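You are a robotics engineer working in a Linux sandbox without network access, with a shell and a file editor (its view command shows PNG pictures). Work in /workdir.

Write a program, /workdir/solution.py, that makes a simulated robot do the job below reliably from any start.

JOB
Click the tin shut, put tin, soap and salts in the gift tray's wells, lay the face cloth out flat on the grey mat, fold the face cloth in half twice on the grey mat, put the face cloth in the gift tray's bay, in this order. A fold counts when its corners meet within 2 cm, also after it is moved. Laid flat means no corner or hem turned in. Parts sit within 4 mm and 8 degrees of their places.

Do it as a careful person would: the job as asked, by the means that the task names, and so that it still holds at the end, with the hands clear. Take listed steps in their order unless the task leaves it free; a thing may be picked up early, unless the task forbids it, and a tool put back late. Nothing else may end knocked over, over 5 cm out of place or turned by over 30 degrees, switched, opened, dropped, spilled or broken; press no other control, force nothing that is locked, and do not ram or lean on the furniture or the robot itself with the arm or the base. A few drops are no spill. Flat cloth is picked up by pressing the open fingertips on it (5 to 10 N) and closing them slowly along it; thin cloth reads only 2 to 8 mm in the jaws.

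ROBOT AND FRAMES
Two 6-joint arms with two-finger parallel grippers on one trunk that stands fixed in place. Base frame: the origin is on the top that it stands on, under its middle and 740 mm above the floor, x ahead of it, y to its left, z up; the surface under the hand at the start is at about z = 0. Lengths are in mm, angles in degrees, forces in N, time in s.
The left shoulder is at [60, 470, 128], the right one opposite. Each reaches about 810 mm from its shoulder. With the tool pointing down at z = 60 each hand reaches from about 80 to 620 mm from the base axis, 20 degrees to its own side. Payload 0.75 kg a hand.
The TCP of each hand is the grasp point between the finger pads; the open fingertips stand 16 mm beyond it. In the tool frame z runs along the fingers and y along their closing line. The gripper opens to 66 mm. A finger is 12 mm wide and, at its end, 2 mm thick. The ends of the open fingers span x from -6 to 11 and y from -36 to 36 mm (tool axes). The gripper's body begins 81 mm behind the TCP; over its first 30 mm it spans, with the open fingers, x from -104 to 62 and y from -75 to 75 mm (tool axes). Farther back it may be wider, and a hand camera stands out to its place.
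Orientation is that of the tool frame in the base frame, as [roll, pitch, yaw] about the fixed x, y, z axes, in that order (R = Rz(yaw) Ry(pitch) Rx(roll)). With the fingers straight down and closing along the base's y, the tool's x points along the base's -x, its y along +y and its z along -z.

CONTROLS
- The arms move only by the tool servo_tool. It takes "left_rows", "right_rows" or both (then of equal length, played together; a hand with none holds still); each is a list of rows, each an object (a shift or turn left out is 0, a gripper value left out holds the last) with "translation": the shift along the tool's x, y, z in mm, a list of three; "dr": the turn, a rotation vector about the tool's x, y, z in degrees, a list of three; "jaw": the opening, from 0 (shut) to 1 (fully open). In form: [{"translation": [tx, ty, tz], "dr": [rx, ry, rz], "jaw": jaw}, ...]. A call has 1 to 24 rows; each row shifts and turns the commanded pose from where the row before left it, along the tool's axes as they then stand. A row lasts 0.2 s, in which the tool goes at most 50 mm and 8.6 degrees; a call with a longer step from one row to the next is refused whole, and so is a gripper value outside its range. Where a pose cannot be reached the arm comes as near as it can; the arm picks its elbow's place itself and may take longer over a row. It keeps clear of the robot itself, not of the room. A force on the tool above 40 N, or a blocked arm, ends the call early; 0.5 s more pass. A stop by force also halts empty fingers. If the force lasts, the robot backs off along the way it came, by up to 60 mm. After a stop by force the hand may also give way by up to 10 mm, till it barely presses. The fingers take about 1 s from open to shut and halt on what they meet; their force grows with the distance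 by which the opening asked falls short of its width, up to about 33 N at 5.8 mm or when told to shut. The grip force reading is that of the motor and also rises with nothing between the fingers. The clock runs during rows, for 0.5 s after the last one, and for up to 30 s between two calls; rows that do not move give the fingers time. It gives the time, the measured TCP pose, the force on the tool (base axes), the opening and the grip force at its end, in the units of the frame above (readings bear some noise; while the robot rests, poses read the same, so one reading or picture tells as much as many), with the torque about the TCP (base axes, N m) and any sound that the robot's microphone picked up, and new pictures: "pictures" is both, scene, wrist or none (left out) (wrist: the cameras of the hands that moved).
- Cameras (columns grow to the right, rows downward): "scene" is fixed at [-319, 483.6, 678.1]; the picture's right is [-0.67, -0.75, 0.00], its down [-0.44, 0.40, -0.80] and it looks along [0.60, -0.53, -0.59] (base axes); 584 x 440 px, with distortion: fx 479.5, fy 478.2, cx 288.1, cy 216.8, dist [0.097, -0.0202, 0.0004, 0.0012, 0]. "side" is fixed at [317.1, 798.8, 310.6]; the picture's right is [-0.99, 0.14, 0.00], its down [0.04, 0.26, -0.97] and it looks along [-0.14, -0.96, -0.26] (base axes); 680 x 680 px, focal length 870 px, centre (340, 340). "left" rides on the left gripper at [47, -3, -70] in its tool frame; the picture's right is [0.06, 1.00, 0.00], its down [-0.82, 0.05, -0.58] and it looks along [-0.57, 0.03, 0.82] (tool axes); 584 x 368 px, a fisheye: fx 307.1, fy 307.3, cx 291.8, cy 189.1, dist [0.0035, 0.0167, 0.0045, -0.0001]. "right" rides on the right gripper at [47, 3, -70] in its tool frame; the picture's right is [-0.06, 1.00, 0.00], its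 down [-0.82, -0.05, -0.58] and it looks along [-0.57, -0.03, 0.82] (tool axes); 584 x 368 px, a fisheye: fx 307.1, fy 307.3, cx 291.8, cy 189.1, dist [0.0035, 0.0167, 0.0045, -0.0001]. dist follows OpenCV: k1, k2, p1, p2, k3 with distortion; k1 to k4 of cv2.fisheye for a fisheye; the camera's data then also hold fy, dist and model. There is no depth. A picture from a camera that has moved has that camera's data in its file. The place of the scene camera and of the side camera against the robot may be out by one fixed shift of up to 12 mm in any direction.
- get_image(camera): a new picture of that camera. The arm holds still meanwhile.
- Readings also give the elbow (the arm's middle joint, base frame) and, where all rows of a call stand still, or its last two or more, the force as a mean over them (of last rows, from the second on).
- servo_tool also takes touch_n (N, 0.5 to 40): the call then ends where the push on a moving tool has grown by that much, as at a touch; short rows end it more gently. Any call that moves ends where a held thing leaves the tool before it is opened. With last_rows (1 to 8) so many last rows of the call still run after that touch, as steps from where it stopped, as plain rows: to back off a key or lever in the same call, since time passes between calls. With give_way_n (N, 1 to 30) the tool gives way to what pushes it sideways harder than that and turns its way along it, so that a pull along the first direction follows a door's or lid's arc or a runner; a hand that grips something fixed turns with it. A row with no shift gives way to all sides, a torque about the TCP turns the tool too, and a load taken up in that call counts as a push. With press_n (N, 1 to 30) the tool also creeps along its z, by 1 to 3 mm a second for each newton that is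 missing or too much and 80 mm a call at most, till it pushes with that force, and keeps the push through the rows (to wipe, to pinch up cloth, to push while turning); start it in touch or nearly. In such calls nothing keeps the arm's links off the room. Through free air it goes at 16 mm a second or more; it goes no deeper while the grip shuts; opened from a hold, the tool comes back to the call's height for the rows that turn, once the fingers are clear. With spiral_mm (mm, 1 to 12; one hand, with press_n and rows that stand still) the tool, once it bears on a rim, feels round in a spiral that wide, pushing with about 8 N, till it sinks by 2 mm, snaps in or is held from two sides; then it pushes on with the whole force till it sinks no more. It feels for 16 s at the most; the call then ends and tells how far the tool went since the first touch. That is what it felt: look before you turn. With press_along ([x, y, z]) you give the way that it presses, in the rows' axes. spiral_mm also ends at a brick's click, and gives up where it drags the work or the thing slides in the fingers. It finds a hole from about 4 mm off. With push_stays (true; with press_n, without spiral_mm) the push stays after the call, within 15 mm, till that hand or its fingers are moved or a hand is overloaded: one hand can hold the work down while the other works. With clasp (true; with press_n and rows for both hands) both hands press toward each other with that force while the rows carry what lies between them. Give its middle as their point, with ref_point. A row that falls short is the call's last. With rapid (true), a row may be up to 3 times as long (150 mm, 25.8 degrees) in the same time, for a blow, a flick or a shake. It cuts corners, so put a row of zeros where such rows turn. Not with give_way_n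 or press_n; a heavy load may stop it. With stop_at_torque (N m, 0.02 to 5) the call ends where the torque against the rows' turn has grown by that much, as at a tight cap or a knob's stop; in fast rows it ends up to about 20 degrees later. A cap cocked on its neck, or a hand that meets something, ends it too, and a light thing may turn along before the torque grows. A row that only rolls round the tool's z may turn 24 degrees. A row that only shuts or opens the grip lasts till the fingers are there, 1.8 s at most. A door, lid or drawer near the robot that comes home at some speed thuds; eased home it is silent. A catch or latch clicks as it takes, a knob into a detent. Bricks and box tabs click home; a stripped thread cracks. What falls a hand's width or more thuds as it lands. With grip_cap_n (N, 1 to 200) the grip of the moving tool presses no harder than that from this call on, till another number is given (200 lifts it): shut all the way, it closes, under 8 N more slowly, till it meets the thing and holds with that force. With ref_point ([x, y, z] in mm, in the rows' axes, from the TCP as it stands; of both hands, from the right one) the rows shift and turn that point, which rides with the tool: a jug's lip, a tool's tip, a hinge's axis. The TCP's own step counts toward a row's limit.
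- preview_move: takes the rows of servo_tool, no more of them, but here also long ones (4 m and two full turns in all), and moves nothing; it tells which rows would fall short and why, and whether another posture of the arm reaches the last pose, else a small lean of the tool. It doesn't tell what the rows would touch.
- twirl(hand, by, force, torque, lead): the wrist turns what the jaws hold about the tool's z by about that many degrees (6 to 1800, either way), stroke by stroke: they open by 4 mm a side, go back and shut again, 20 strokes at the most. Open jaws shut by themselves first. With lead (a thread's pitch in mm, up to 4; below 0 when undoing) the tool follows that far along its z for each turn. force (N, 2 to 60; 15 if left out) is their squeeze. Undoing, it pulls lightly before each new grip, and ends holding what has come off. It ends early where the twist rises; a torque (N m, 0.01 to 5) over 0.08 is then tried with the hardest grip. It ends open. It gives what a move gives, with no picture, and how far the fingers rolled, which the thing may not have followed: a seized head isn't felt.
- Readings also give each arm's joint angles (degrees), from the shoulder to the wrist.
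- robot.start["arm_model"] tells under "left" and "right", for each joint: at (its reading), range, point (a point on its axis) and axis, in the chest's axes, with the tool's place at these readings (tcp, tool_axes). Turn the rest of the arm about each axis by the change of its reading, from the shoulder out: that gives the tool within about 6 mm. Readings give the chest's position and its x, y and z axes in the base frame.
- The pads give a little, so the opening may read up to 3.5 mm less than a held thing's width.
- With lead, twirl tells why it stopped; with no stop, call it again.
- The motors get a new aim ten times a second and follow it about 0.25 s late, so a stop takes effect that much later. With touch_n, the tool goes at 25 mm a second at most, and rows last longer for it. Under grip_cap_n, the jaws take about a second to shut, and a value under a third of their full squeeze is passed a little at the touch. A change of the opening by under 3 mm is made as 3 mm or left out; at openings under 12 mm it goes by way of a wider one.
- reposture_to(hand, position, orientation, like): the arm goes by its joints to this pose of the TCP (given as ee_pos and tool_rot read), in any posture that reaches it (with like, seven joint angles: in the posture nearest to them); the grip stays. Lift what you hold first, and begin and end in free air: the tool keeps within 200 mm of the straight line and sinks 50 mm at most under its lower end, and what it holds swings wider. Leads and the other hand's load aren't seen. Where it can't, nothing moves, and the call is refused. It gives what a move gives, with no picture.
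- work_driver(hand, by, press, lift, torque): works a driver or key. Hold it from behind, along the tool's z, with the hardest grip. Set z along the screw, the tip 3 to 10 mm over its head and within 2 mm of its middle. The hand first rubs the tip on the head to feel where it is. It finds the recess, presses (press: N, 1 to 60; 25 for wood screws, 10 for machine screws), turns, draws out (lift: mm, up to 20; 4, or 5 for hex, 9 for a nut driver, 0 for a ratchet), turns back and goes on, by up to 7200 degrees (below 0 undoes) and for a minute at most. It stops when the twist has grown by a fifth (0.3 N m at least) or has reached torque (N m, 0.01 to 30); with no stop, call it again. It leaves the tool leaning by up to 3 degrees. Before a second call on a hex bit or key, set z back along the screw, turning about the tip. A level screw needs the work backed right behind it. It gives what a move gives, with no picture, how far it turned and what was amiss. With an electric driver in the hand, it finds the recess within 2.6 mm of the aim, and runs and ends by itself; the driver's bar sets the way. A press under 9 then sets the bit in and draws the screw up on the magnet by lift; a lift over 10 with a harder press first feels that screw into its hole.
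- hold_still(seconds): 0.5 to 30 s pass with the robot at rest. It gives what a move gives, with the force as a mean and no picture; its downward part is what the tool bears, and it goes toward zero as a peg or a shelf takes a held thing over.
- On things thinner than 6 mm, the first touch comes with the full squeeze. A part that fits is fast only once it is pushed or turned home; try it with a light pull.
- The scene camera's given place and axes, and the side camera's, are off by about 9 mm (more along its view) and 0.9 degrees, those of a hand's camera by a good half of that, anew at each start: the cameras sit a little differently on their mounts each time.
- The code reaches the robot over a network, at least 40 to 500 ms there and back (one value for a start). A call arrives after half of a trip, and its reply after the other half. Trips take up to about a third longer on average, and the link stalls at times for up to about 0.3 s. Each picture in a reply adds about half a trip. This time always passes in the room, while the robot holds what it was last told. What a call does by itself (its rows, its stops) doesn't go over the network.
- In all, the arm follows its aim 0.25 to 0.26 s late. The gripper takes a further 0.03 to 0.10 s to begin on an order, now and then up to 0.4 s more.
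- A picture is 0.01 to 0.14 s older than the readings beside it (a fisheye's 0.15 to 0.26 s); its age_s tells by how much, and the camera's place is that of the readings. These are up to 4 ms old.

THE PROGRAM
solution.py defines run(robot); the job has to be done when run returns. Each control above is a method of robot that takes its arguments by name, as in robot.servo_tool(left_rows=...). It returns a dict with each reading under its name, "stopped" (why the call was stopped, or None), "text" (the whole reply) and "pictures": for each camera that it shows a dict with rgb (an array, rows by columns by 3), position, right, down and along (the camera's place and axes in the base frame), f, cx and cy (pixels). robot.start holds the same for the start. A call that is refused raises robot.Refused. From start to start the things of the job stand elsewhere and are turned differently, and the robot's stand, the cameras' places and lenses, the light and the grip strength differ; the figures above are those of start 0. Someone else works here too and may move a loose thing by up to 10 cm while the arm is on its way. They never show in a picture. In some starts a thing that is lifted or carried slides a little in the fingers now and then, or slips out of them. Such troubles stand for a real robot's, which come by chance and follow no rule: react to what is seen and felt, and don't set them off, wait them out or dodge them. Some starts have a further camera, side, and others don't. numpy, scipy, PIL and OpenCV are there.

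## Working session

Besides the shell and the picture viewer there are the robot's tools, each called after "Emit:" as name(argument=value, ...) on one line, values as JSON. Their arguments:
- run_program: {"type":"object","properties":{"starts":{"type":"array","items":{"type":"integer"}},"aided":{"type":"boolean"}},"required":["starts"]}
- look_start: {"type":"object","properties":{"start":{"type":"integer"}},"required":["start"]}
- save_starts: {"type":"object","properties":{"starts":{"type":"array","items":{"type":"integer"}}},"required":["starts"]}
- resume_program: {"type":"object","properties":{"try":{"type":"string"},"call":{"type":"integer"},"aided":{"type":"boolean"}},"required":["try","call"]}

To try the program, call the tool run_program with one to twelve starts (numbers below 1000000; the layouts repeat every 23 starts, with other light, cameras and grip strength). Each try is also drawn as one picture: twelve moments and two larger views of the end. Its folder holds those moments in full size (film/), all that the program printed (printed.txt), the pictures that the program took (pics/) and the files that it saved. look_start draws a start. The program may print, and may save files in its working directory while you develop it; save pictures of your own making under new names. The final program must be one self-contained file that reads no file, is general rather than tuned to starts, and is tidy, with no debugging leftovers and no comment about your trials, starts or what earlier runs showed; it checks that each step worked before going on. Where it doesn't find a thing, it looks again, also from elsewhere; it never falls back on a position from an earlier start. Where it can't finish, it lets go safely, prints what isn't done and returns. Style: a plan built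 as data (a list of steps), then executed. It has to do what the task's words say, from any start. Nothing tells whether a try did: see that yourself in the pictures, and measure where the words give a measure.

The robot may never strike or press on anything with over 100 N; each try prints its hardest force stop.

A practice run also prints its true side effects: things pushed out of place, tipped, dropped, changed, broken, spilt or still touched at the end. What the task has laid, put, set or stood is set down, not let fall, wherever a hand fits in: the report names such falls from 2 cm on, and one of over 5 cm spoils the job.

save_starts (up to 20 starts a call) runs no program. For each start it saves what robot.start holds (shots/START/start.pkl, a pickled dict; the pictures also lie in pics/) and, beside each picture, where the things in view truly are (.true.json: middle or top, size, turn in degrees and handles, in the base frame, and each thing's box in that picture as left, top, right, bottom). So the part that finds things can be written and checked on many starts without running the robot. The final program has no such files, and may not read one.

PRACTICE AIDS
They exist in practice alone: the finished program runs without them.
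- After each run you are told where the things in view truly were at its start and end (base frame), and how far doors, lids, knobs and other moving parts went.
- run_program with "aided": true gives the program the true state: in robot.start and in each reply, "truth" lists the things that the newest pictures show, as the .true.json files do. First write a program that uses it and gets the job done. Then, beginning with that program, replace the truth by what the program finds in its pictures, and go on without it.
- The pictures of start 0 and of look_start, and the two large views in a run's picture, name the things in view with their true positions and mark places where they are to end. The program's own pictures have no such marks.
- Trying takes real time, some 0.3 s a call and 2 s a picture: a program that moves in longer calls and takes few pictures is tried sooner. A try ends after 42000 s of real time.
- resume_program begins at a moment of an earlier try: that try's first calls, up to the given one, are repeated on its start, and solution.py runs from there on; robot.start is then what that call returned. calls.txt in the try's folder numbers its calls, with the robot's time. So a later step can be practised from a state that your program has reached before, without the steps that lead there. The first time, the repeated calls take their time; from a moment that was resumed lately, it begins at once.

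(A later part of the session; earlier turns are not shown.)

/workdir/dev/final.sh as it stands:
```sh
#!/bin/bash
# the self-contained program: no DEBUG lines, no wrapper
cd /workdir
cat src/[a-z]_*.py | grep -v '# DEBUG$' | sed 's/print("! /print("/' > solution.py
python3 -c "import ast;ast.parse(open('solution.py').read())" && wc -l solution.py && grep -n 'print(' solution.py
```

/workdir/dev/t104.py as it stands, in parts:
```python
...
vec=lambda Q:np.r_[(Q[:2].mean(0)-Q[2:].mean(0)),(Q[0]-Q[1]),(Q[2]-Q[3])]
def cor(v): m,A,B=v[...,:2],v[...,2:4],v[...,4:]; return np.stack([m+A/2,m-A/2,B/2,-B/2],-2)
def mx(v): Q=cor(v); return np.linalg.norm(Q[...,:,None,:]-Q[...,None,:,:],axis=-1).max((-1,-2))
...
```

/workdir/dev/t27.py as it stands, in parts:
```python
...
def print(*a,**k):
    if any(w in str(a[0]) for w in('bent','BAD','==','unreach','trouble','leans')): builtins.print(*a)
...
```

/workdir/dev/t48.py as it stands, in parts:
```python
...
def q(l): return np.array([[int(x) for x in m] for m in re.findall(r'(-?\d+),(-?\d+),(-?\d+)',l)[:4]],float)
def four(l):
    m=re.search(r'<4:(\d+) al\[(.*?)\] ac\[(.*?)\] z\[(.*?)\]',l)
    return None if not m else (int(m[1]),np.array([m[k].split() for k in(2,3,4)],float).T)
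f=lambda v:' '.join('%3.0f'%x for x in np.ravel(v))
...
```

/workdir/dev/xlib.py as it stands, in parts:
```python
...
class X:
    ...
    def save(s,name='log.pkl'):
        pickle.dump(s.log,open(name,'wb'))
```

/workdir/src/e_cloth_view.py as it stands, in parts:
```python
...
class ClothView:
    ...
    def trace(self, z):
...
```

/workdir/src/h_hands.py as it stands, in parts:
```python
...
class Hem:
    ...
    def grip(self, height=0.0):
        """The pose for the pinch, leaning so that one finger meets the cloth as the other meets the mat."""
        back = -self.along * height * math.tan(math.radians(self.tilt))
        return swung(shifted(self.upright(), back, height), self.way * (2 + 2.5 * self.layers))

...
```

View /workdir/runs/094_start603/film.png

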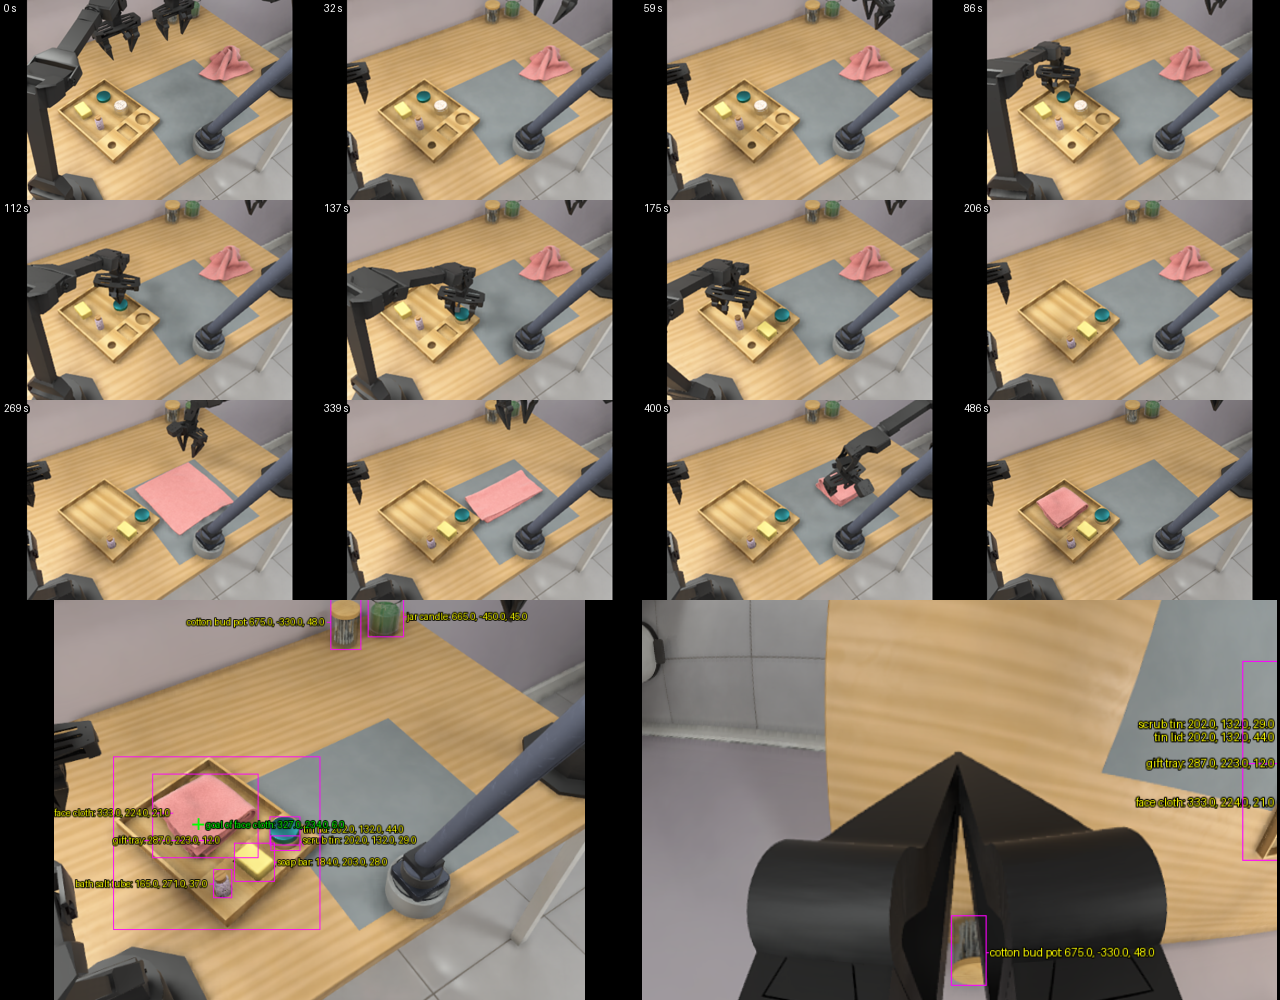

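```bash
cd /workdir; rm -rf tmp/src_094; cp -r src tmp/src_094; dev/final.sh; cp solution.py tmp/final_094.py
python3 dev/t104.py 85 94; python3 dev/t104.py 71 72 73 75 76 83 84 85 94; cat dev/t106.py | head -50; cat dev/t108.py
```

```text
2281 solution.py
2275:            print("could not " + steps[index].name + ":", trouble)
2279:                print("not done:", "; ".join(step.name for step in steps[index:]))
p t A B
mat 12 [ -4.1   2.4 -11.2   6.5   6.2   8.8] [4.7 3.5 3.5 4.6 2.7 2.3] 0.9166666666666666
bay 24 [ 0.3 -2.6 -8.3  7.1 10.7  2.8] [4.2 5.7 4.9 7.  3.6 6.1] 0.875
now [83. 77.]
p t skew over (1.5, 0, -2, 0) 0.771 [94. 82.]
p t skew over (1.5, 1.5, -2, 0) 0.771 [90. 85.]
p t skew over (1.5, 0, -2, -2) 0.756 [93. 81.]
p t skew over (0, 0, -2, 0) 0.753 [88. 86.]
p t skew over (0, 1.5, -2, 0) 0.749 [84. 89.]
p t skew over (1.5, 3, -2, 0) 0.747 [86. 87.]
p t skew over (1.5, 1.5, -1, 0) 0.746 [90. 83.]
p t skew over (1.5, -1.5, -2, 0) 0.744 [95. 78.]
p t skew over (0, 0, -2, -2) 0.738 [87. 85.]
p t skew over (1.5, -1.5, -2, -2) 0.734 [95. 78.]
(0, 0, 0, -2) [82. 77.]
(0, 0, 0, -4) [76. 71.]
(0, 1.5, 0, 0) [82. 81.]
(0, 1.5, 0, -2) [81. 79.]
p t A B
mat 56 [ -3.1   2.5 -11.6   6.3   6.7   8.4] [3.9 3.8 4.  4.5 2.3 3. ] 0.875
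bay 104 [ 1.4 -3.6 -8.5  6.5 10.6  0.3] [4.3 5.3 4.  5.7 3.9 6.1] 0.8653846153846154
now [86. 80.]
p t skew over (0, 1.5, -2, -2) 0.750 [85. 88.]
p t skew over (0, 3, -2, 0) 0.749 [84. 89.]
p t skew over (0, 1.5, -2, 0) 0.747 [85. 87.]
p t skew over (0, 0, -2, -2) 0.741 [86. 86.]
p t skew over (0, 3, -1, 0) 0.741 [85. 88.]
p t skew over (0, 3, -2, -2) 0.741 [83. 89.]
p t skew over (-1.5, 1.5, -2, -2) 0.740 [83. 89.]
p t skew over (-1.5, 1.5, -2, 0) 0.738 [83. 89.]
p t skew over (-1.5, 3, -2, 0) 0.738 [82. 90.]
p t skew over (0, 1.5, -1, 0) 0.737 [86. 86.]
(0, 0, 0, -2) [83. 82.]
(0, 0, 0, -4) [78. 80.]
(0, 1.5, 0, 0) [85. 84.]
(0, 1.5, 0, -2) [83. 84.]
import sys,re,glob,subprocess,numpy as np
rows=[]
for r,cmd in (('070',8.2),('071',7.8),('074',7.1),('076',7.8),('083',7.8),('084',7.8)):
    out=subprocess.run(['python3','dev/t48.py',r],capture_output=True,text=True).stdout.splitlines()[1:]
    for l in out:
        s=l.split()[0]; n=list(map(float,re.findall(r'-?\d+',l.split('|',1)[1].split('could')[0])))
        if len(n)<20: continue
        T=open(f'runs/{r}_start{s}/trace.txt').read()
        i=T.index('!  plan'); y=float(re.findall(r'view \[\s*(-?[\d.]+)\s+(-?[\d.]+)',T[:i])[-1][1]); x=float(re.findall(r'view \[\s*(-?[\d.]+)\s+(-?[\d.]+)',T[:i])[-1][0])
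        draw=float(T[i:].split()[2])
        rows.append((int(r),int(s)%23,cmd,x,y,draw,*n[:20]))
A=np.array(rows); np.set_printoptions(precision=3,suppress=True,linewidth=200)
X=np.c_[np.ones(len(A)),A[:,2]-7.8,A[:,4]+146,A[:,5]-36]
for name,v in (('sR',A[:,6]),('xR',A[:,7]),('sL',A[:,8]),('xL',A[:,9]),('matA_al',A[:,11]),('matA_ac',A[:,12]),('matB_al',A[:,13]),('matB_ac',A[:,14]),('p',A[:,15]),('t',A[:,16]),('bayA_al',A[:,19]),('bayA_ac',A[:,20]),('bayB_al',A[:,21]),('bayB_ac',A[:,22]),('bp',A[:,23]),('bt',A[:,24])):
    c,*_=np.linalg.lstsq(X,v,rcond=None); res=v-X@c; se=np.sqrt(np.diag(np.linalg.inv(X.T@X)))*res.std()
    print(name,c,'se',se,'res %.1f of %.1f'%(res.std(),v.std()))
print(len(A))
for lo,hi in ((-200,-170),(-170,-140),(-140,0)):
    k=(A[:,4]>lo)&(A[:,4]<=hi); print(lo,hi,k.sum(),'mat',(A[k,10]<=20).mean(),'bay',(A[k,18]<=20).mean(), A[k,6:10].mean(0))
for lo,hi in ((0,6.5),(6.5,9.5),(9.5,11.5),(11.5,13.5),(13.5,30)):
    k=(A[:,6]>lo)&(A[:,6]<=hi); print('s',lo,hi,k.sum(),'mat',(A[k,10]<=20).mean().round(2),A[k,10].mean().round(1),'bay',(A[k,18]<=20).mean().round(2),A[k,18].mean().round(1))
exec(open('/workdir/dev/t104.py').read().split('if __name__')[0])
def rows(r):
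    if r in ENDS:
        return [(r,s,None,v) for s,v in zip(ENDS[r],data([r])[1])]
    out=[]
    for d in sorted(glob.glob('/workdir/runs/%03d_*'%r)):
        T=[l[1:].strip() for l in open(d+'/trace.txt') if l.startswith('!')]
        g=lambda tag:[vec(four(l)[1][:,:2]) for l in T if l.startswith(tag) and four(l)]
        if g('wiped') and g('bay'): out.append((r,int(d.split('start')[1]),g('wiped')[-1],g('bay')[-1]))
    return out
def show(v):
    Q=cor(v); Q=Q-Q.mean(0); D=np.linalg.norm(Q[:,None]-Q[None],axis=-1); i,j=np.unravel_index(D.argmax(),D.shape)
    return '%4.1f c%d-c%d al[%s] ac[%s]'%(D.max(),i,j,f(Q[:,0]),f(Q[:,1]))
ALL=sum((rows(r) for r in (70,71,72,73,74,75,76,80,83,84,85)),[])
if __name__=='__main__':
    print(len(ALL),'bay fails',sum(mx(b)>20 for *_,b in ALL),'mat n',sum(m is not None for _,_,m,_ in ALL),'fails',sum(m is not None and mx(m)>20 for _,_,m,_ in ALL))
    for r,s,m,b in ALL:
        if mx(b)>20 or m is not None and mx(m)>20: print(r,s,'| mat',show(m) if m is not None else ' '*52,'| bay',show(b))
    B=np.array([b for *_,b in ALL]); Q=cor(B); Q-=Q.mean(1,keepdims=True); print('bay mean',Q.mean(0).T,'sd',Q.std(0).T)
    M=np.array([m for _,_,m,_ in ALL if m is not None]); Q=cor(M); Q-=Q.mean(1,keepdims=True); print('mat mean',Q.mean(0).T,'sd',Q.std(0).T)
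```

```bash
cd /workdir && cat > dev/t113.py <<'E'
import sys,re,glob,numpy as np
exec(open('/workdir/dev/t104.py').read().split('if __name__')[0])
rows=[]
for r in (70,71,74,76,83,84,94)+tuple(map(int,sys.argv[1:])):
    for d in sorted(glob.glob('/workdir/runs/%03d_*'%r)):
        T=[l[1:].strip() for l in open(d+'/trace.txt') if l.startswith('!')]
        g=lambda tag:[vec(four(l)[1][:,:2]) for l in T if l.startswith(tag) and four(l)]
        D=[l for l in T if l.startswith('done') and not four(l)]
        if not (g('wiped') and g('bay') and D): continue
        Q=q(D[-1]); a,b=Q[1]-Q[0],Q[2]-Q[3]; m=(g('stroked') or g('wiped'))[-1]; bb=g('bay')[-1]
        gap=float([l for l in T if l.startswith('laid')][-1].split()[1]); tk=float([l for l in T if l.startswith('took')][-1].split()[1])
        rows.append(np.r_[r,int(d.split('start')[1]),a[1],a[0],b[1],b[0],mx(m),m,mx(bb),bb,gap,tk])
A=np.array(rows); np.save('tmp/A113.npy',A); print(len(A))
names='run start sR xR sL xL mat p t Aal Aac Bal Bac bay bp bt bAal bAac bBal bBac gap tk'.split(); c={n:A[:,i] for i,n in enumerate(names)}
c['s']=(c['sR']+c['sL'])/2; c['x']=(c['xR']+c['xL'])/2; c['dx']=c['xR']-c['xL']
for n in ('s','x','dx','p','t','Aal','Aac','Bal','Bac','mat','gap','tk'):
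    o=np.argsort(c[n],kind='stable'); print('%-4s'%n,' | '.join('%5.1f: mat %4.1f %3.0f%% bay %4.1f %3.0f%%'%(c[n][k].mean(),c['mat'][k].mean(),100*(c['mat'][k]<=20).mean(),c['bay'][k].mean(),100*(c['bay'][k]<=20).mean()) for k in np.array_split(o,4)))
E=A[:,14:20]-A[:,7:13]; print('pack effect',E.mean(0),E.std(0))
Q=cor(A[:,14:20]); Q-=Q.mean(1,keepdims=True); P=cor(A[:,7:13]); P-=P.mean(1,keepdims=True); print((Q-P).mean(0).T,(Q-P).std(0).T)
X=np.c_[np.ones(len(A)),A[:,7:13]-A[:,7:13].mean(0)]
for i,n in enumerate(names[14:20]):
    k,*_=np.linalg.lstsq(X,A[:,14+i],rcond=None); print(n,np.round(k,2).tolist(),'res %.1f'%(A[:,14+i]-X@k).std())
E
python3 dev/t113.py
```

```text
80
s      5.2: mat 16.4  80% bay 17.3  85% |   7.5: mat 16.2  80% bay 17.2  85% |   9.2: mat 15.4  95% bay 17.2  90% |  11.0: mat 17.6  85% bay 18.2  70%
x     -2.9: mat 16.1  90% bay 18.6  75% |  -1.4: mat 15.5  85% bay 16.2 100% |  -0.1: mat 16.2  90% bay 16.9  85% |   2.3: mat 17.8  75% bay 18.2  70%
dx    13.7: mat 16.0  85% bay 17.0  95% |  18.8: mat 15.8  85% bay 17.0  80% |  20.8: mat 17.0  75% bay 18.0  75% |  24.6: mat 16.7  95% bay 17.9  80%
p     -7.4: mat 19.0  65% bay 18.3  70% |  -4.5: mat 15.9  85% bay 16.5  85% |  -2.4: mat 14.4 100% bay 17.4  90% |   1.3: mat 16.2  90% bay 17.6  85%
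t     -1.6: mat 16.0  90% bay 18.6  80% |   1.3: mat 15.4  95% bay 16.9  85% |   3.9: mat 15.2  95% bay 17.6  90% |   8.2: mat 18.9  60% bay 16.8  75%
Aal  -17.6: mat 19.7  55% bay 18.0  70% | -13.3: mat 14.5 100% bay 17.3  95% | -11.5: mat 15.1  95% bay 16.7  90% |  -6.5: mat 16.1  90% bay 17.9  75%
Aac    1.1: mat 15.4  90% bay 17.9  85% |   4.3: mat 15.7  90% bay 16.3  90% |   6.2: mat 15.8  90% bay 16.9  90% |  11.8: mat 18.6  70% bay 18.8  65%
Bal    3.5: mat 16.5  80% bay 17.5  85% |   5.8: mat 15.0  90% bay 17.4  85% |   7.0: mat 16.2  85% bay 16.3  90% |   9.3: mat 17.9  85% bay 18.8  70%
Bac    4.8: mat 17.1  80% bay 17.7  80% |   7.8: mat 15.4  85% bay 15.6  95% |   9.4: mat 15.7  90% bay 17.4  90% |  12.1: mat 17.2  85% bay 19.3  65%
mat   13.1: mat 13.1 100% bay 16.0 100% |  14.6: mat 14.6 100% bay 17.1  90% |  16.3: mat 16.3 100% bay 16.7  85% |  21.5: mat 21.5  40% bay 20.2  55%
gap    8.7: mat 15.7  85% bay 18.0  90% |   9.4: mat 17.8  75% bay 18.3  75% |  10.5: mat 16.2  85% bay 16.0  85% |  12.3: mat 15.8  95% bay 17.6  80%
tk    10.3: mat 16.7  80% bay 17.5  80% |  11.5: mat 16.2  90% bay 18.1  85% |  12.7: mat 16.9  80% bay 16.6  75% |  14.8: mat 15.7  90% bay 17.7  90%
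pack effect [ 5.4 -5.2  2.8 -0.1  4.5 -7.5] [2.8 3.9 2.4 3.5 3.5 6.1]
[[ 4.1  1.3 -0.4 -4.9]
 [-2.7 -2.6 -1.1  6.4]] [[2.2 1.4 1.4 2.9]
 [3.2 1.7 2.4 4.5]]
bp [2.11, 0.74, 0.07, -0.1, -0.08, -0.26, 0.2] res 2.5
bt [-2.29, -0.19, 1.28, 0.19, -0.22, 0.08, -0.16] res 3.8
bAal [-9.44, 0.04, -0.09, 0.63, 0.09, -0.04, 0.28] res 1.9
bAac [5.78, -0.01, 0.32, 0.44, 0.91, -0.35, -0.04] res 3.2
bBal [10.9, -0.18, 0.1, -0.12, -0.03, 0.62, 0.42] res 3.1
bBac [1.05, -0.37, -0.01, -0.06, -0.35, 0.73, 0.37] res 5.7
```

```bash
cd /workdir && cat > dev/t114.py <<'E'
import numpy as np,matplotlib
exec(open('/workdir/dev/t104.py').read().split('if __name__')[0])
rows=[]
for r in (70,71,74,76,83,84,94):
    for d in sorted(glob.glob('/workdir/runs/%03d_*'%r)):
        T=[l[1:].strip() for l in open(d+'/trace.txt') if l.startswith('!')]
        g=lambda tag:[l for l in T if l.startswith(tag)]
        if not (g('wiped') and g('bay') and four(g('bay')[-1]) and four(g('wiped')[-1])): continue
        m=four((g('stroked') or g('wiped'))[-1])[1]; b=four(g('bay')[-1])[1]; tk=four(g('took')[-1]); 
        gaps=[float(g(t)[-1].split()[1]) for t in ('took','hang','laid')]
        st=g('stack')[-1]; grip=np.array(re.findall(r'-?[\d.]+',st.split(']')[0]),float)
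        hang=g('hang')[-1]; pe=np.array(re.findall(r'-?[\d.]+',hang.split('[')[-1]),float)
        e=b-m; e[:,:2]-=e[:3,:2].mean(0)
        rows.append((e[3,1],'%d %3s L%2d e3 %s e0 %s | gaps %s | mat ac %s | took z %s | grip %s | end %s'%(r,d.split('start')[1],int(d.split('start')[1])%23,f(e[3,:2]),f(e[0,:2]),' '.join('%4.1f'%x for x in gaps),f(m[:,1]),f(tk[1][:,2]) if tk else '',f(grip[[0,1,3,4,5]]),f(pe[3:]))))
for _,l in sorted(rows): print(l)
E
sed -i 's/,matplotlib//' dev/t114.py; python3 dev/t114.py
```

```text
74 380 L12 e3  -6  -3 e0   1   1 | gaps 11.6 10.0 10.0 | mat ac  10 -14   1   3 | took z  24  28  22  16 | grip 150 -98 -88  13  -0 | end -76  13   3
94 603 L 5 e3  -8  -3 e0   3   3 | gaps 12.5 11.1 11.1 | mat ac   1  -1   6  -7 | took z  47  42  30  16 | grip 161 -103 -90  13  -4 | end -76  14  -1
70 271 L18 e3  -7  -2 e0   2   2 | gaps 14.3 11.8 11.5 | mat ac   4  -3   4  -6 | took z  47  47  36  17 | grip 164 -74 -92  13  -0 | end -88  13   1
70 268 L15 e3  -6   0 e0   3  -3 | gaps 14.5  9.9  9.8 | mat ac   5  -1   4  -8 | took z  38  39  24  23 | grip 166 -81 -91  13  -1 | end -132   9  -9
83 468 L 8 e3  -4   0 e0   2   0 | gaps 11.9 11.3 11.1 | mat ac   0   1   1  -2 | took z  47  34  16  10 | grip 163 -109 -92  13  -5 | end -137   6 -12
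70 272 L19 e3 -12   0 e0   4   2 | gaps 14.0 10.4  8.6 | mat ac   2  -2   5  -5 | took z  47  30  23  11 | grip 173 -69 -94  13  -1 | end -68  12   5
74 386 L18 e3  -8   1 e0   4  -2 | gaps 12.0 10.6 10.6 | mat ac   1   0   4  -6 | took z  46  45  33  16 | grip 166 -112 -92  13  -4 | end -88  13  -3
94 607 L 9 e3  -7   1 e0   1  -4 | gaps 12.5 10.9 10.9 | mat ac   3  -5   3  -2 | took z  47  32  26  18 | grip 157 -106 -89  13  -4 | end -45  12   6
70 270 L17 e3  -8   2 e0   1  -4 | gaps 11.8 10.9 10.6 | mat ac   3  -2   6  -7 | took z  46  44  31  13 | grip 159 -116 -91  13  -4 | end -133   7 -12
70 280 L 4 e3 -11   2 e0   2  -1 | gaps 13.4 10.6 10.6 | mat ac   2   3   4  -8 | took z  40  38  28   5 | grip 160 -99 -90  13  -0 | end -86  13   1
71 278 L 2 e3  -6   2 e0   5   3 | gaps 13.1 11.2 11.0 | mat ac   3  -1   1  -3 | took z  49  25  18  13 | grip 168 -106 -94  13  -6 | end -56  13   3
74 382 L14 e3 -13   2 e0   4   2 | gaps 11.0  9.0  9.0 | mat ac   6   3   1  -9 | took z  33  34  31  13 | grip 181 -89 -97  13  -2 | end -122  11  -7
76 404 L13 e3 -10   3 e0   3   2 | gaps 11.2 10.8 10.6 | mat ac   4  -3   4  -5 | took z  47  48  34  17 | grip 168 -111 -90  13  -4 | end -50  13   5
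76 405 L14 e3   0   3 e0   2   2 | gaps 12.4 10.8 10.5 | mat ac   3  -2   4  -4 | took z  49  46  35   4 | grip 176 -110 -97  12  -5 | end -124   9 -10
76 413 L22 e3  -6   3 e0   3  -0 | gaps 12.2 10.6 10.6 | mat ac   8   1  -1  -8 | took z  34  38  34   9 | grip 173 -102 -89  13  -4 | end -54  13   5
83 491 L 8 e3  -6   3 e0   2  -0 | gaps 12.7 11.6 10.8 | mat ac   3  -1   2  -4 | took z  48  44  21  16 | grip 167 -111 -93  13  -5 | end -137   6 -12
71 292 L16 e3  -7   3 e0   0   0 | gaps 13.1 12.2 12.0 | mat ac   2   2   1  -4 | took z  48  28  16  12 | grip 173 -109 -94  13  -5 | end -100  12  -7
94 602 L 4 e3  -5   3 e0   2  -1 | gaps 16.7 14.3 10.9 | mat ac   1   3   1  -6 | took z  47  41  18  14 | grip 169 -104 -94  13  -1 | end -84  13   1
84 594 L19 e3 -11   4 e0   4   2 | gaps 14.6 13.7  8.5 | mat ac   3  -2   4  -5 | took z  48  27  17  12 | grip 166 -111 -92  13  -5 | end -67  14   1
70 281 L 5 e3  -5   4 e0   5   0 | gaps 12.8 11.2 10.9 | mat ac  13   0  -1 -12 | took z  32  41  34  16 | grip 158 -33 -89  13  -0 | end -73  13   3
74 389 L21 e3  -7   4 e0   2   2 | gaps 12.0 11.1 10.9 | mat ac   6   0   1  -6 | took z  37  41  33  19 | grip 169 -113 -93  13  -5 | end -81  13  -2
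74 390 L22 e3  -7   4 e0   3   0 | gaps 12.7 10.8 10.3 | mat ac   7  -2   0  -4 | took z  45  46  15  12 | grip 167 -119 -87  13  -7 | end -54  15   1
83 479 L19 e3  -9   4 e0   3  -2 | gaps 13.3 12.4  9.3 | mat ac   2  -2   4  -4 | took z  48  29  23  13 | grip 167 -114 -93  13  -5 | end -68  14   1
84 617 L19 e3  -7   4 e0   1   0 | gaps 11.5  9.3  9.3 | mat ac   7  -6   3  -4 | took z  35  43  31  24 | grip 160 -109 -90  13  -4 | end -68  12  -2
70 277 L 1 e3  -3   4 e0   0  -1 | gaps 11.2 10.8  9.3 | mat ac   4   2   0  -5 | took z  43  46  40  21 | grip 162 -85 -91  13  -1 | end -90  10  -2
74 368 L 0 e3 -17   4 e0   6  -2 | gaps 12.2  9.2  8.2 | mat ac   8   1   2 -10 | took z  35  34  24  18 | grip 165 -110 -90  13  -4 | end -121   9 -10
71 290 L14 e3  -3   5 e0   0  -6 | gaps 15.4 14.0 13.4 | mat ac   3  -5   4  -2 | took z  48  32  28  13 | grip 159 -116 -90  13  -4 | end -123   9 -11
76 406 L15 e3  -4   5 e0   2  -2 | gaps 11.9 10.5 10.2 | mat ac   2  -5   6  -3 | took z  49  48  34  29 | grip 170 -110 -91  13  -4 | end -45  12   6
83 502 L19 e3 -13   5 e0   3  -4 | gaps 10.6  9.0  9.0 | mat ac  17   0  -6 -11 | took z  23  36  33  20 | grip 167 -105 -90  13  -4 | end -65  14   2
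94 550 L21 e3  -5   5 e0   0  -4 | gaps 11.2 10.3 10.3 | mat ac   1  -1   3  -3 | took z  49  44  24  16 | grip 162 -112 -90  13  -4 | end -82  13  -2
83 483 L 0 e3  -6   6 e0   1   1 | gaps  9.6  8.4  8.4 | mat ac   3  -1   4  -6 | took z  46  45  32   7 | grip 164 -116 -91  13  -4 | end -121   9 -10
74 379 L11 e3  -4   7 e0   1   3 | gaps 12.6 11.7 11.2 | mat ac   5   2   1  -7 | took z  38  40  35  11 | grip 165 -119 -90  13  -8 | end -129   5 -14
83 484 L 1 e3  -1   7 e0  -1  -0 | gaps 10.8 10.0  9.6 | mat ac   6   0   1  -7 | took z  40  42  17   3 | grip 172 -117 -93  13  -5 | end -92  13  -4
83 503 L20 e3 -11   7 e0   4  -0 | gaps 14.0 12.8 11.5 | mat ac   5  -1   3  -7 | took z  46  27  18  12 | grip 169 -103 -93  13  -1 | end -86  13   1
71 284 L 8 e3  -2   7 e0  -0  -4 | gaps 11.2 10.4 10.4 | mat ac   4  -2   4  -6 | took z  47  46  34  11 | grip 165 -115 -91  13  -4 | end -47  12   6
74 371 L 3 e3 -12   7 e0   5   3 | gaps 11.7 11.0 10.3 | mat ac   4   2   2  -7 | took z  42  40  26  12 | grip 172 -76 -109  12  -4 | end -96  13  -1
94 605 L 7 e3 -11   7 e0   2   2 | gaps 14.1  9.1  9.1 | mat ac   4   0   3  -6 | took z  42  27  14   4 | grip 165 -112 -91  13  -4 | end -85  13  -3
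70 261 L 8 e3  -6   8 e0   1   3 | gaps 11.9 10.3  8.8 | mat ac   6   1   0  -8 | took z  38  40  36  21 | grip 160 -97 -88  13   0 | end -47  10   9
83 514 L 8 e3  -7   8 e0   3  -0 | gaps 11.9  9.0  8.7 | mat ac   0  -1   4  -3 | took z  48  45  29  19 | grip 170 -102 -92  13  -1 | end -45  10   9
94 606 L 8 e3   0   8 e0  -1  -3 | gaps 10.8 10.6 10.4 | mat ac   3   2   1  -7 | took z  43  44  33  22 | grip 168 -104 -92  13  -5 | end -137   6 -13
70 282 L 6 e3  -6   8 e0   5   0 | gaps 12.2 10.3 10.3 | mat ac   7   1   2 -10 | took z  35  38  28  18 | grip 159 -83 -90  13  -1 | end -79  13   1
76 412 L21 e3  -1   8 e0   3   0 | gaps 13.7 10.6 10.7 | mat ac   9  -6   2  -5 | took z  34  44  33  24 | grip 165 -109 -91  13  -4 | end -81  13  -2
94 601 L 3 e3  -5   8 e0   1   0 | gaps 11.1  9.7  9.7 | mat ac   3  -7   7  -2 | took z  45  23  26  19 | grip 160 -94 -88  13   0 | end -95  13  -1
74 375 L 7 e3 -11   9 e0   4  -1 | gaps 10.8  8.9  8.9 | mat ac   5   1   2  -7 | took z  37  30  22  10 | grip 163 -117 -90  13  -8 | end -85  14  -7
94 502 L19 e3  -9   9 e0   2   4 | gaps 10.1  9.2  9.0 | mat ac   3  -5   4  -3 | took z  44  24  18  10 | grip 164 -114 -91  13  -4 | end -68  14   1
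84 573 L21 e3  -8   9 e0   4  -3 | gaps 11.7 10.4 10.4 | mat ac   4  -3   3  -4 | took z  46  33  29  16 | grip 167 -100 -90  13  -0 | end -80  13   2
74 385 L17 e3  -2  10 e0   3  -2 | gaps 13.3 11.9 11.5 | mat ac   2  -3   5  -4 | took z  48  22  16  13 | grip 161 -120 -91  13  -8 | end -134   4 -15
71 300 L 1 e3  -8  10 e0   2  -1 | gaps 13.2 11.8 11.8 | mat ac   3  -4   7  -7 | took z  42  35  26  14 | grip 166 -114 -92  13  -5 | end -91  13  -5
83 500 L17 e3  -1  10 e0  -0   3 | gaps 15.6 13.2 13.2 | mat ac   7  -7   7  -8 | took z  37  28  31  15 | grip 153 -116 -88  13  -8 | end -131   4 -15
94 527 L21 e3  -1  10 e0  -0  -3 | gaps 10.2  9.4  9.3 | mat ac   1  -7   7  -2 | took z  45  24  27  20 | grip 158 -107 -88  13  -4 | end -81  14  -2
94 703 L13 e3  -6  10 e0   4   6 | gaps 10.9  8.8  9.1 | mat ac   7   1   1 -10 | took z  37  40  30  19 | grip 169 -107 -93  13  -5 | end -50  13   5
71 279 L 3 e3  -9  11 e0   3   1 | gaps 14.8 12.0 11.6 | mat ac   2   0   2  -5 | took z  47  31  18   9 | grip 157 -103 -89  13  -4 | end -95  13  -5
74 377 L 9 e3  -9  11 e0   3   1 | gaps 13.4 10.3  8.6 | mat ac   4  -1   2  -5 | took z  45  43  18  11 | grip 165 -118 -91  13  -8 | end -121   7 -14
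84 525 L19 e3 -10  11 e0   3   3 | gaps 10.8  9.2  8.7 | mat ac   6  -2   2  -6 | took z  46  47  21  15 | grip 171 -107 -92  13  -5 | end -67  14   1
71 295 L19 e3  -5  11 e0   0  -1 | gaps 10.5  8.8  8.8 | mat ac   8   2  -2  -8 | took z  34  36  33   6 | grip 175 -108 -93  13  -5 | end -67  15  -2
76 403 L12 e3 -16  11 e0   4   0 | gaps  9.8  9.0  8.6 | mat ac   3   2   4  -8 | took z  45  44  31  14 | grip 176 -59 -107  12  -4 | end -74  13   3
83 445 L 8 e3 -11  11 e0   3   1 | gaps 10.5  9.0  8.8 | mat ac   5   0   4  -8 | took z  35  38  32   4 | grip 170 -110 -91  13  -5 | end -49  13   5
71 305 L 6 e3  -8  12 e0   3  -2 | gaps 11.5  8.8  8.8 | mat ac  -1   0   5  -4 | took z  50  33  18   8 | grip 188 -109  83  13  -1 | end   8   2 -13
94 706 L16 e3 -11  12 e0   2   0 | gaps 11.2  9.9 10.2 | mat ac   2   0   4  -6 | took z  44  43  14  10 | grip 165 -112 -93  13  -5 | end -101  12  -6
71 286 L10 e3  -8  12 e0   3   0 | gaps 14.4 13.7 13.3 | mat ac   0  -2   7  -5 | took z  49  24  17  11 | grip 173 -108 -92  13  -5 | end -96  12  -6
76 410 L19 e3  -5  12 e0   3  -4 | gaps 15.9 14.7 14.4 | mat ac   5  -5   3  -3 | took z  45  23  15   9 | grip 168 -112 -92  13  -5 | end -67  14   1
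71 291 L15 e3  -4  13 e0   3   0 | gaps 10.1  9.1  8.8 | mat ac   2  -4   6  -4 | took z  48  39  31  21 | grip 168 -111 -93  13  -5 | end -44  12   6
70 269 L16 e3  -9  13 e0   4   4 | gaps  9.9  9.2  9.0 | mat ac   5   1   2  -8 | took z  42  44  10   5 | grip 164 -55 -93  13  -1 | end -101  13  -2
83 477 L17 e3  -8  13 e0   4   0 | gaps  8.8  8.6  8.4 | mat ac   6   2   0  -8 | took z  41  43  17  14 | grip 161 -117 -92  13  -8 | end -134   4 -15
71 287 L11 e3  -3  14 e0   0  -4 | gaps 14.4  9.9  9.2 | mat ac   5   0   5 -10 | took z  37  40  27   3 | grip 163 -112 -90  13  -4 | end -128   8 -11
76 414 L 0 e3  -7  15 e0   2  -0 | gaps 14.9 13.6 13.1 | mat ac   5  -3   4  -6 | took z  45  43  21  11 | grip 172 -117 -93  13  -8 | end -122   7 -14
76 407 L16 e3  -2  16 e0   3  -4 | gaps 10.7  9.6  9.1 | mat ac   4  -1   0  -3 | took z  47  20  14   4 | grip 167 -107 -95  13  -5 | end -100  12  -6
74 372 L 4 e3  -5  16 e0   2  -6 | gaps 10.9  9.9 10.2 | mat ac   3   0   3  -6 | took z  46  44  32   5 | grip 160 -112 -89  13  -3 | end -86  13  -3
76 408 L17 e3  -4  16 e0   2  -4 | gaps 10.2  9.0  9.0 | mat ac   4  -2   7  -8 | took z  39  38  23  18 | grip 171 -112 -93  13  -5 | end -130   7 -12
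76 409 L18 e3  -2  16 e0   3  -1 | gaps 15.9 14.8 14.8 | mat ac   2  -3   5  -4 | took z  47  21  23  15 | grip 168 -116 -93  13  -8 | end -89  13  -7
84 550 L21 e3  -1  16 e0  -0  -1 | gaps 14.8 13.0 13.1 | mat ac  14  -7   2  -8 | took z  36  28  23  13 | grip 165 -99 -88  13  -0 | end -79  13   2
94 604 L 6 e3  -8  17 e0   4  -2 | gaps 11.5 10.0  9.6 | mat ac   1   0   5  -6 | took z  47  19  10   5 | grip 168 -110 -93  13  -5 | end -81  14  -2
70 267 L14 e3   1  18 e0   4  -3 | gaps 13.5 12.0  9.1 | mat ac  13  -3  -1  -9 | took z  33  31  16  10 | grip 164 -85 -90  13   0 | end -122  11  -7
71 304 L 5 e3  -6  19 e0   4   1 | gaps 14.0 12.6  9.1 | mat ac   3  -1   3  -5 | took z  47  41  23  12 | grip 171 -106 -91  13  -4 | end -75  14  -0
76 411 L20 e3  -7  19 e0   2   1 | gaps 10.0  8.9  8.9 | mat ac   5  -1   2  -6 | took z  37  41  28  14 | grip 171 -105 -93  13  -5 | end -87  13  -3
70 266 L13 e3 -10  19 e0   2  -3 | gaps 12.9 11.7 11.3 | mat ac   5   1   1  -6 | took z  44  44  36  14 | grip 169 -106 -93  13  -5 | end -50  13   5
84 527 L21 e3  -8  19 e0   3   0 | gaps  9.9  9.3  9.1 | mat ac  11  -1  -1  -8 | took z  35  42  36  20 | grip 173 -96 -93  13  -0 | end -81  13   2
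84 548 L19 e3 -12  20 e0   5  -3 | gaps 15.6 14.2 14.4 | mat ac   3  -3   4  -5 | took z  47  27  18  12 | grip 167 -115 -89  13  -4 | end -67  14   1
83 480 L20 e3   3  20 e0   2  -1 | gaps 10.0  8.7  8.7 | mat ac   0  -1   0   0 | took z  50  44  14  11 | grip 162 -94 -92  13  -1 | end -85  13  -2
84 571 L19 e3  -3  21 e0   2  -8 | gaps 11.1  9.8  9.6 | mat ac   3  -5   6  -4 | took z  46  24  22  12 | grip 167 -109 -91  13  -4 | end -68  14   1
```

```bash
cd /workdir && sed -i 's/80,83,84,85)/80,83,84,85,94)/' dev/t108.py && python3 dev/t108.py; cat dev/e26.py; cat dev/t109.py
```

```text
139 bay fails 24 mat n 80 fails 13
70 266 | mat 19.4 c0-c1 al[-12   7   5  -1] ac[  5   1   1  -6] | bay 21.1 c1-c3 al[ -7  10   5  -8] ac[ -3  -3  -2   8]
70 267 | mat 24.2 c0-c3 al[-11   5   7  -1] ac[ 13  -3  -1  -9] | bay 17.0 c0-c1 al[ -7   5   2   0] ac[  5  -7  -3   4]
70 270 | mat 15.8 c2-c3 al[ -5   4   5  -4] ac[  3  -2   6  -7] | bay 22.6 c2-c3 al[ -2   6   6 -10] ac[ -2  -3  10  -6]
70 280 | mat 14.0 c0-c1 al[ -8   6   3  -2] ac[  2   3   4  -8] | bay 21.0 c1-c3 al[ -3   9   5 -10] ac[  0   2   5  -7]
70 281 | mat 29.2 c0-c3 al[-15   8   7   0] ac[ 13   0  -1 -12] | bay 21.9 c0-c2 al[ -9   6   7  -4] ac[ 12   0  -3  -9]
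72 317 | mat                                                      | bay 21.2 c2-c3 al[ -2   3   8  -8] ac[  7  -5   6  -8]
73 359 | mat                                                      | bay 23.2 c1-c2 al[ -3  -6  10  -1] ac[ -1 -11   6   5]
74 368 | mat 24.8 c0-c3 al[-15   7   7   2] ac[  8   1   2 -10] | bay 22.5 c1-c3 al[ -5  10   6 -11] ac[  5   1   1  -7]
74 380 | mat 24.2 c0-c1 al[ -7  -4  10   2] ac[ 10 -14   1   3] | bay 28.4 c0-c1 al[ -5   0   8  -3] ac[ 12 -16   4   1]
74 382 | mat 21.2 c0-c3 al[-13   5   6   2] ac[  6   3   1  -9] | bay 18.4 c1-c3 al[ -6   6   7  -8] ac[  7   4  -3  -8]
74 386 | mat 20.0 c0-c1 al[-13   7   6   1] ac[  1   0   4  -6] | bay 16.3 c2-c3 al[ -7   7   6  -5] ac[ -1  -1   7  -5]
75 391 | mat                                                      | bay 20.6 c1-c3 al[ -2  -3   7  -2] ac[  5 -14   3   6]
75 393 | mat                                                      | bay 25.1 c1-c3 al[  2  13  -4 -12] ac[  2   2  -3  -1]
75 397 | mat                                                      | bay 21.5 c1-c3 al[ -3   6   2  -5] ac[ -4  -7  -2  12]
76 407 | mat 21.6 c0-c1 al[-13   8   3   1] ac[  4  -1   0  -3] | bay 17.0 c0-c1 al[ -9   8   1   0] ac[ -4  -4  -0   9]
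76 413 | mat 20.2 c0-c1 al[-12   7   6  -1] ac[  8   1  -1  -8] | bay 15.7 c0-c1 al[ -7   7   6  -5] ac[  7   0  -1  -6]
80 439 | mat                                                      | bay 20.0 c1-c3 al[ -6  11   1  -6] ac[  7   3  -3  -8]
80 441 | mat                                                      | bay 24.3 c1-c3 al[ -1  12   2 -13] ac[  5   0  -4  -2]
80 448 | mat                                                      | bay 28.3 c0-c3 al[ -7   7   7  -7] ac[ 15   0  -1 -13]
80 449 | mat                                                      | bay 23.3 c1-c3 al[  2  12  -2 -12] ac[  7  -1  -4  -1]
83 480 | mat 21.0 c1-c3 al[  2  13  -6  -8] ac[  0  -1   0   0] | bay 28.6 c1-c3 al[  3  11  -8  -6] ac[ -6  -8  -2  15]
83 502 | mat 30.5 c0-c2 al[-13   8   7  -2] ac[ 17   0  -6 -11] | bay 22.8 c1-c3 al[ -7  10   9 -12] ac[ 12  -1  -4  -7]
84 527 | mat 23.0 c0-c3 al[-13   6   6   0] ac[ 11  -1  -1  -8] | bay 20.6 c0-c1 al[ -8   8   6  -6] ac[  6  -7  -6   6]
84 548 | mat 14.3 c0-c1 al[ -8   5   5  -1] ac[  3  -3   4  -5] | bay 23.3 c1-c3 al[ -0   7   4 -10] ac[ -5  -6   1  10]
84 550 | mat 22.1 c0-c3 al[ -3   3   5  -5] ac[ 14  -7   2  -8] | bay 21.8 c0-c1 al[ -3   3   6  -6] ac[  9 -12  -1   4]
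84 571 | mat 16.3 c0-c2 al[ -9   2   7   0] ac[  3  -5   6  -4] | bay 22.4 c0-c3 al[ -6   1   7  -2] ac[-10  -7   5  12]
85 703 | mat                                                      | bay 31.1 c0-c1 al[ -5   7   2  -4] ac[ 20  -9  -8  -3]
94 527 | mat 20.0 c0-c2 al[ -9  -3  11   1] ac[  6  -8   6  -3] | bay 22.2 c1-c2 al[ -6  -3  10  -1] ac[ -4 -10   8   6]
94 603 | mat 17.0 c2-c3 al[ -7   2   8  -3] ac[  3  -1   6  -7] | bay 21.9 c2-c3 al[ -2   3   7  -9] ac[  5  -2   6  -9]
94 703 | mat 21.0 c0-c3 al[ -6   6   4  -5] ac[ 10   0   1 -11] | bay 16.8 c0-c1 al[ -0   5   4  -8] ac[ 11  -5  -4  -2]
bay mean [[-3.7  5.2  4.5 -6.1]
 [ 2.  -4.4  1.5  0.8]] sd [[2.4 3.5 2.8 3.3]
 [4.6 3.5 3.7 4.9]]
mat mean [[-7.8  4.5  4.9 -1.6]
 [ 4.7 -1.5  2.7 -5.8]] sd [[2.8 2.9 2.4 2.1]
 [3.2 2.9 2.4 2.5]]

def op(F,name,kind='d',inset=31,depth=52,swing=13,force=6,gap=66,hang=0,low=0,pin=0,endz=13):
    hands,arm,W=F.hands,F.left,F.world; rig=hands.rig
    sq=Sheet(F.view.outline); C=trueC(F); K=np.roll(sq.corners,2-int(norm(sq.corners-C[:,:2].mean(0)).argmin()),0)
    way=unit(K[2]-K[3]+K[1]-K[0]); i,j,k={'d':(2,3,1),'b':(2,1,3),'f':(1,0,2)}[kind]; nl=K[i]; legs=unit(K[[j,k]]-nl)
    along=legs[0]; inward=across(along)*np.sign(across(along)@legs[1]); g=nl+along*inset+inward*(depth-gap/2); grip=None
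    for tilt,flip in product(sorted(range(-28,29,4),key=abs),(0,180)):
        p=swung(stance(g,0,arm.facing(g,bearing(along)+flip),along*tilt),inward*swing)
        if grip is None and hands.fits(arm,p) and hands.fits(arm,shifted(p,up=60)): grip=p
    if grip is None: raise Trouble('no grip')
    W.park(F.right); W.travel(arm,shifted(grip,up=60),jaw=gap,rest=2,pictures='wrist')
    seen=hands.close_view(arm,2.5*LAYER).corner_near(nl,legs*70); mid=sq.middle-grip[:2]-inward*15
    print('!  op',name,grip.round(),None if seen is None else (seen-nl).round(1),tell(F,way))
    if seen is not None: grip=shifted(grip,seen-nl)
    d=inward if inset>50 else unit(legs.sum(0)); k=(100 if inset>50 else 146)/165
    if pin:
        for up in (23,14): rig.go(arm,shifted(grip,up=up),speed=70,rest=0)
        rig.play({arm:[None]*7+[shifted(grip,inward*pin*s,14) for s in (.2,.4,.6,.8,1,1)]},press_n=force,press_along=unit(-tool_frame(grip)[2,:3]).tolist(),jaw=gap*np.r_[np.ones(7),.8,.6,.4,.2,0,0])
        if not hands.holds([arm]): raise Trouble('not caught')
    else: hands.pinch({arm:grip},14,force,gap)
    rig.robot.get_image(camera='left'); print('!  took',arm.gap,(arm.pose()-grip)[:3].round(),tell(F,way))
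    goal=np.array([228 if kind!='f' else 215,min(-105,F.tray_edge()-95)]); end=shifted(grip,goal-mid-grip[:2],endz)
    if low:
        here=np.r_[arm.pose()[:2],grip[2:]]; back=shifted(here,-d*25)
        path=[hands.reach(arm,p) for p in (shifted(here,up=25),shifted(here,up=low),shifted(back,up=low),shifted(back,up=endz))]; hands.carry({arm:path},70)
    else:
        up=[hands.reach(arm,shifted(grip,d*r*k,z*k)) for r,z in ((3,45),(25,110),(70,180),(90,240))]
        path=[hands.reach(arm,swung(shifted(end,d*r*k,z*k),-inward*hang*s)) for r,z,s in ((150,230,1),(150,165,1),(135,130,1),(90,85,0.7),(45,40,0.35),(16,10,0.2),(0,0,0.15))]
        hands.carry({arm:up+path},90)
    print('!  laid',arm.gap,tell(F,way))
    rig.stay([arm],5,jaw=gap); hands.rise([arm]); rig.robot.get_image(camera='left'); r=tell(F,way); print('!  free',r)
    F.find(np.array(corners_now(rig)['centre'][:2],float),3*LAYER,0.65)
    return r.startswith('<4') and int(r[3:].split()[0])<45
OPS=[('base',{}),('low',dict(low=40)),('swing22',dict(swing=22)),('force12',dict(force=12)),('pin',dict(pin=26)),('force3',dict(force=3)),('far',dict(kind='f',inset=60,depth=52,hang=0)),('inset42',dict(inset=42)),('inset21',dict(inset=21))]
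def run(robot):
    W=World(Rig(robot)); steps=plan(W); n=variant(); F=steps[6].action.__self__; print('! V',n)
    try:
        for k in (0,5,6,7,8):
            if k>6: snap(F,str(k))
            steps[k].action()
        snap(F,'9')
        for m in range(5):
            name,v=OPS[(n+m*2)%len(OPS)]
            if not op(F,name,**v): break
    except Trouble as e: print('! trouble',e)
    clear_hands(W)
ECHO=0
import sys,glob,os,re
from PIL import Image,ImageDraw
def pics(d):
    P={}
    for f in glob.glob(d+'/pics/*.png'):
        n,c=os.path.basename(f)[:-4].split('_'); P.setdefault(int(n),set()).add(c[0])
    last=max(n for n in P if P[n]=={'l','r'})
    L=[n for n in sorted(P) if n>last and P[n]=={'l'}]
    R=[n for n in sorted(P) if last<n<L[0] and P[n]=={'r'}]
    gaps=[b-a for a,b in zip(L,L[1:])]; k=next(i for i,g in enumerate(gaps) if g>=8)
    return d+'/pics/%03d_left.png'%L[k], d+'/pics/%03d_right.png'%R[-2]
if __name__=='__main__':
    names=sys.argv[1:]; W=Image.new('RGB',(4*380,((len(names)+3)//4)*300))
    for i,n in enumerate(names):
        im=Image.open(pics('runs/'+n.replace('_','_start'))[0]).crop((150,0,530,300)); ImageDraw.Draw(im).text((4,4),n,fill='yellow'); W.paste(im,((i%4)*380,(i//4)*300))
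    W.save('tmp/v21.png')
```

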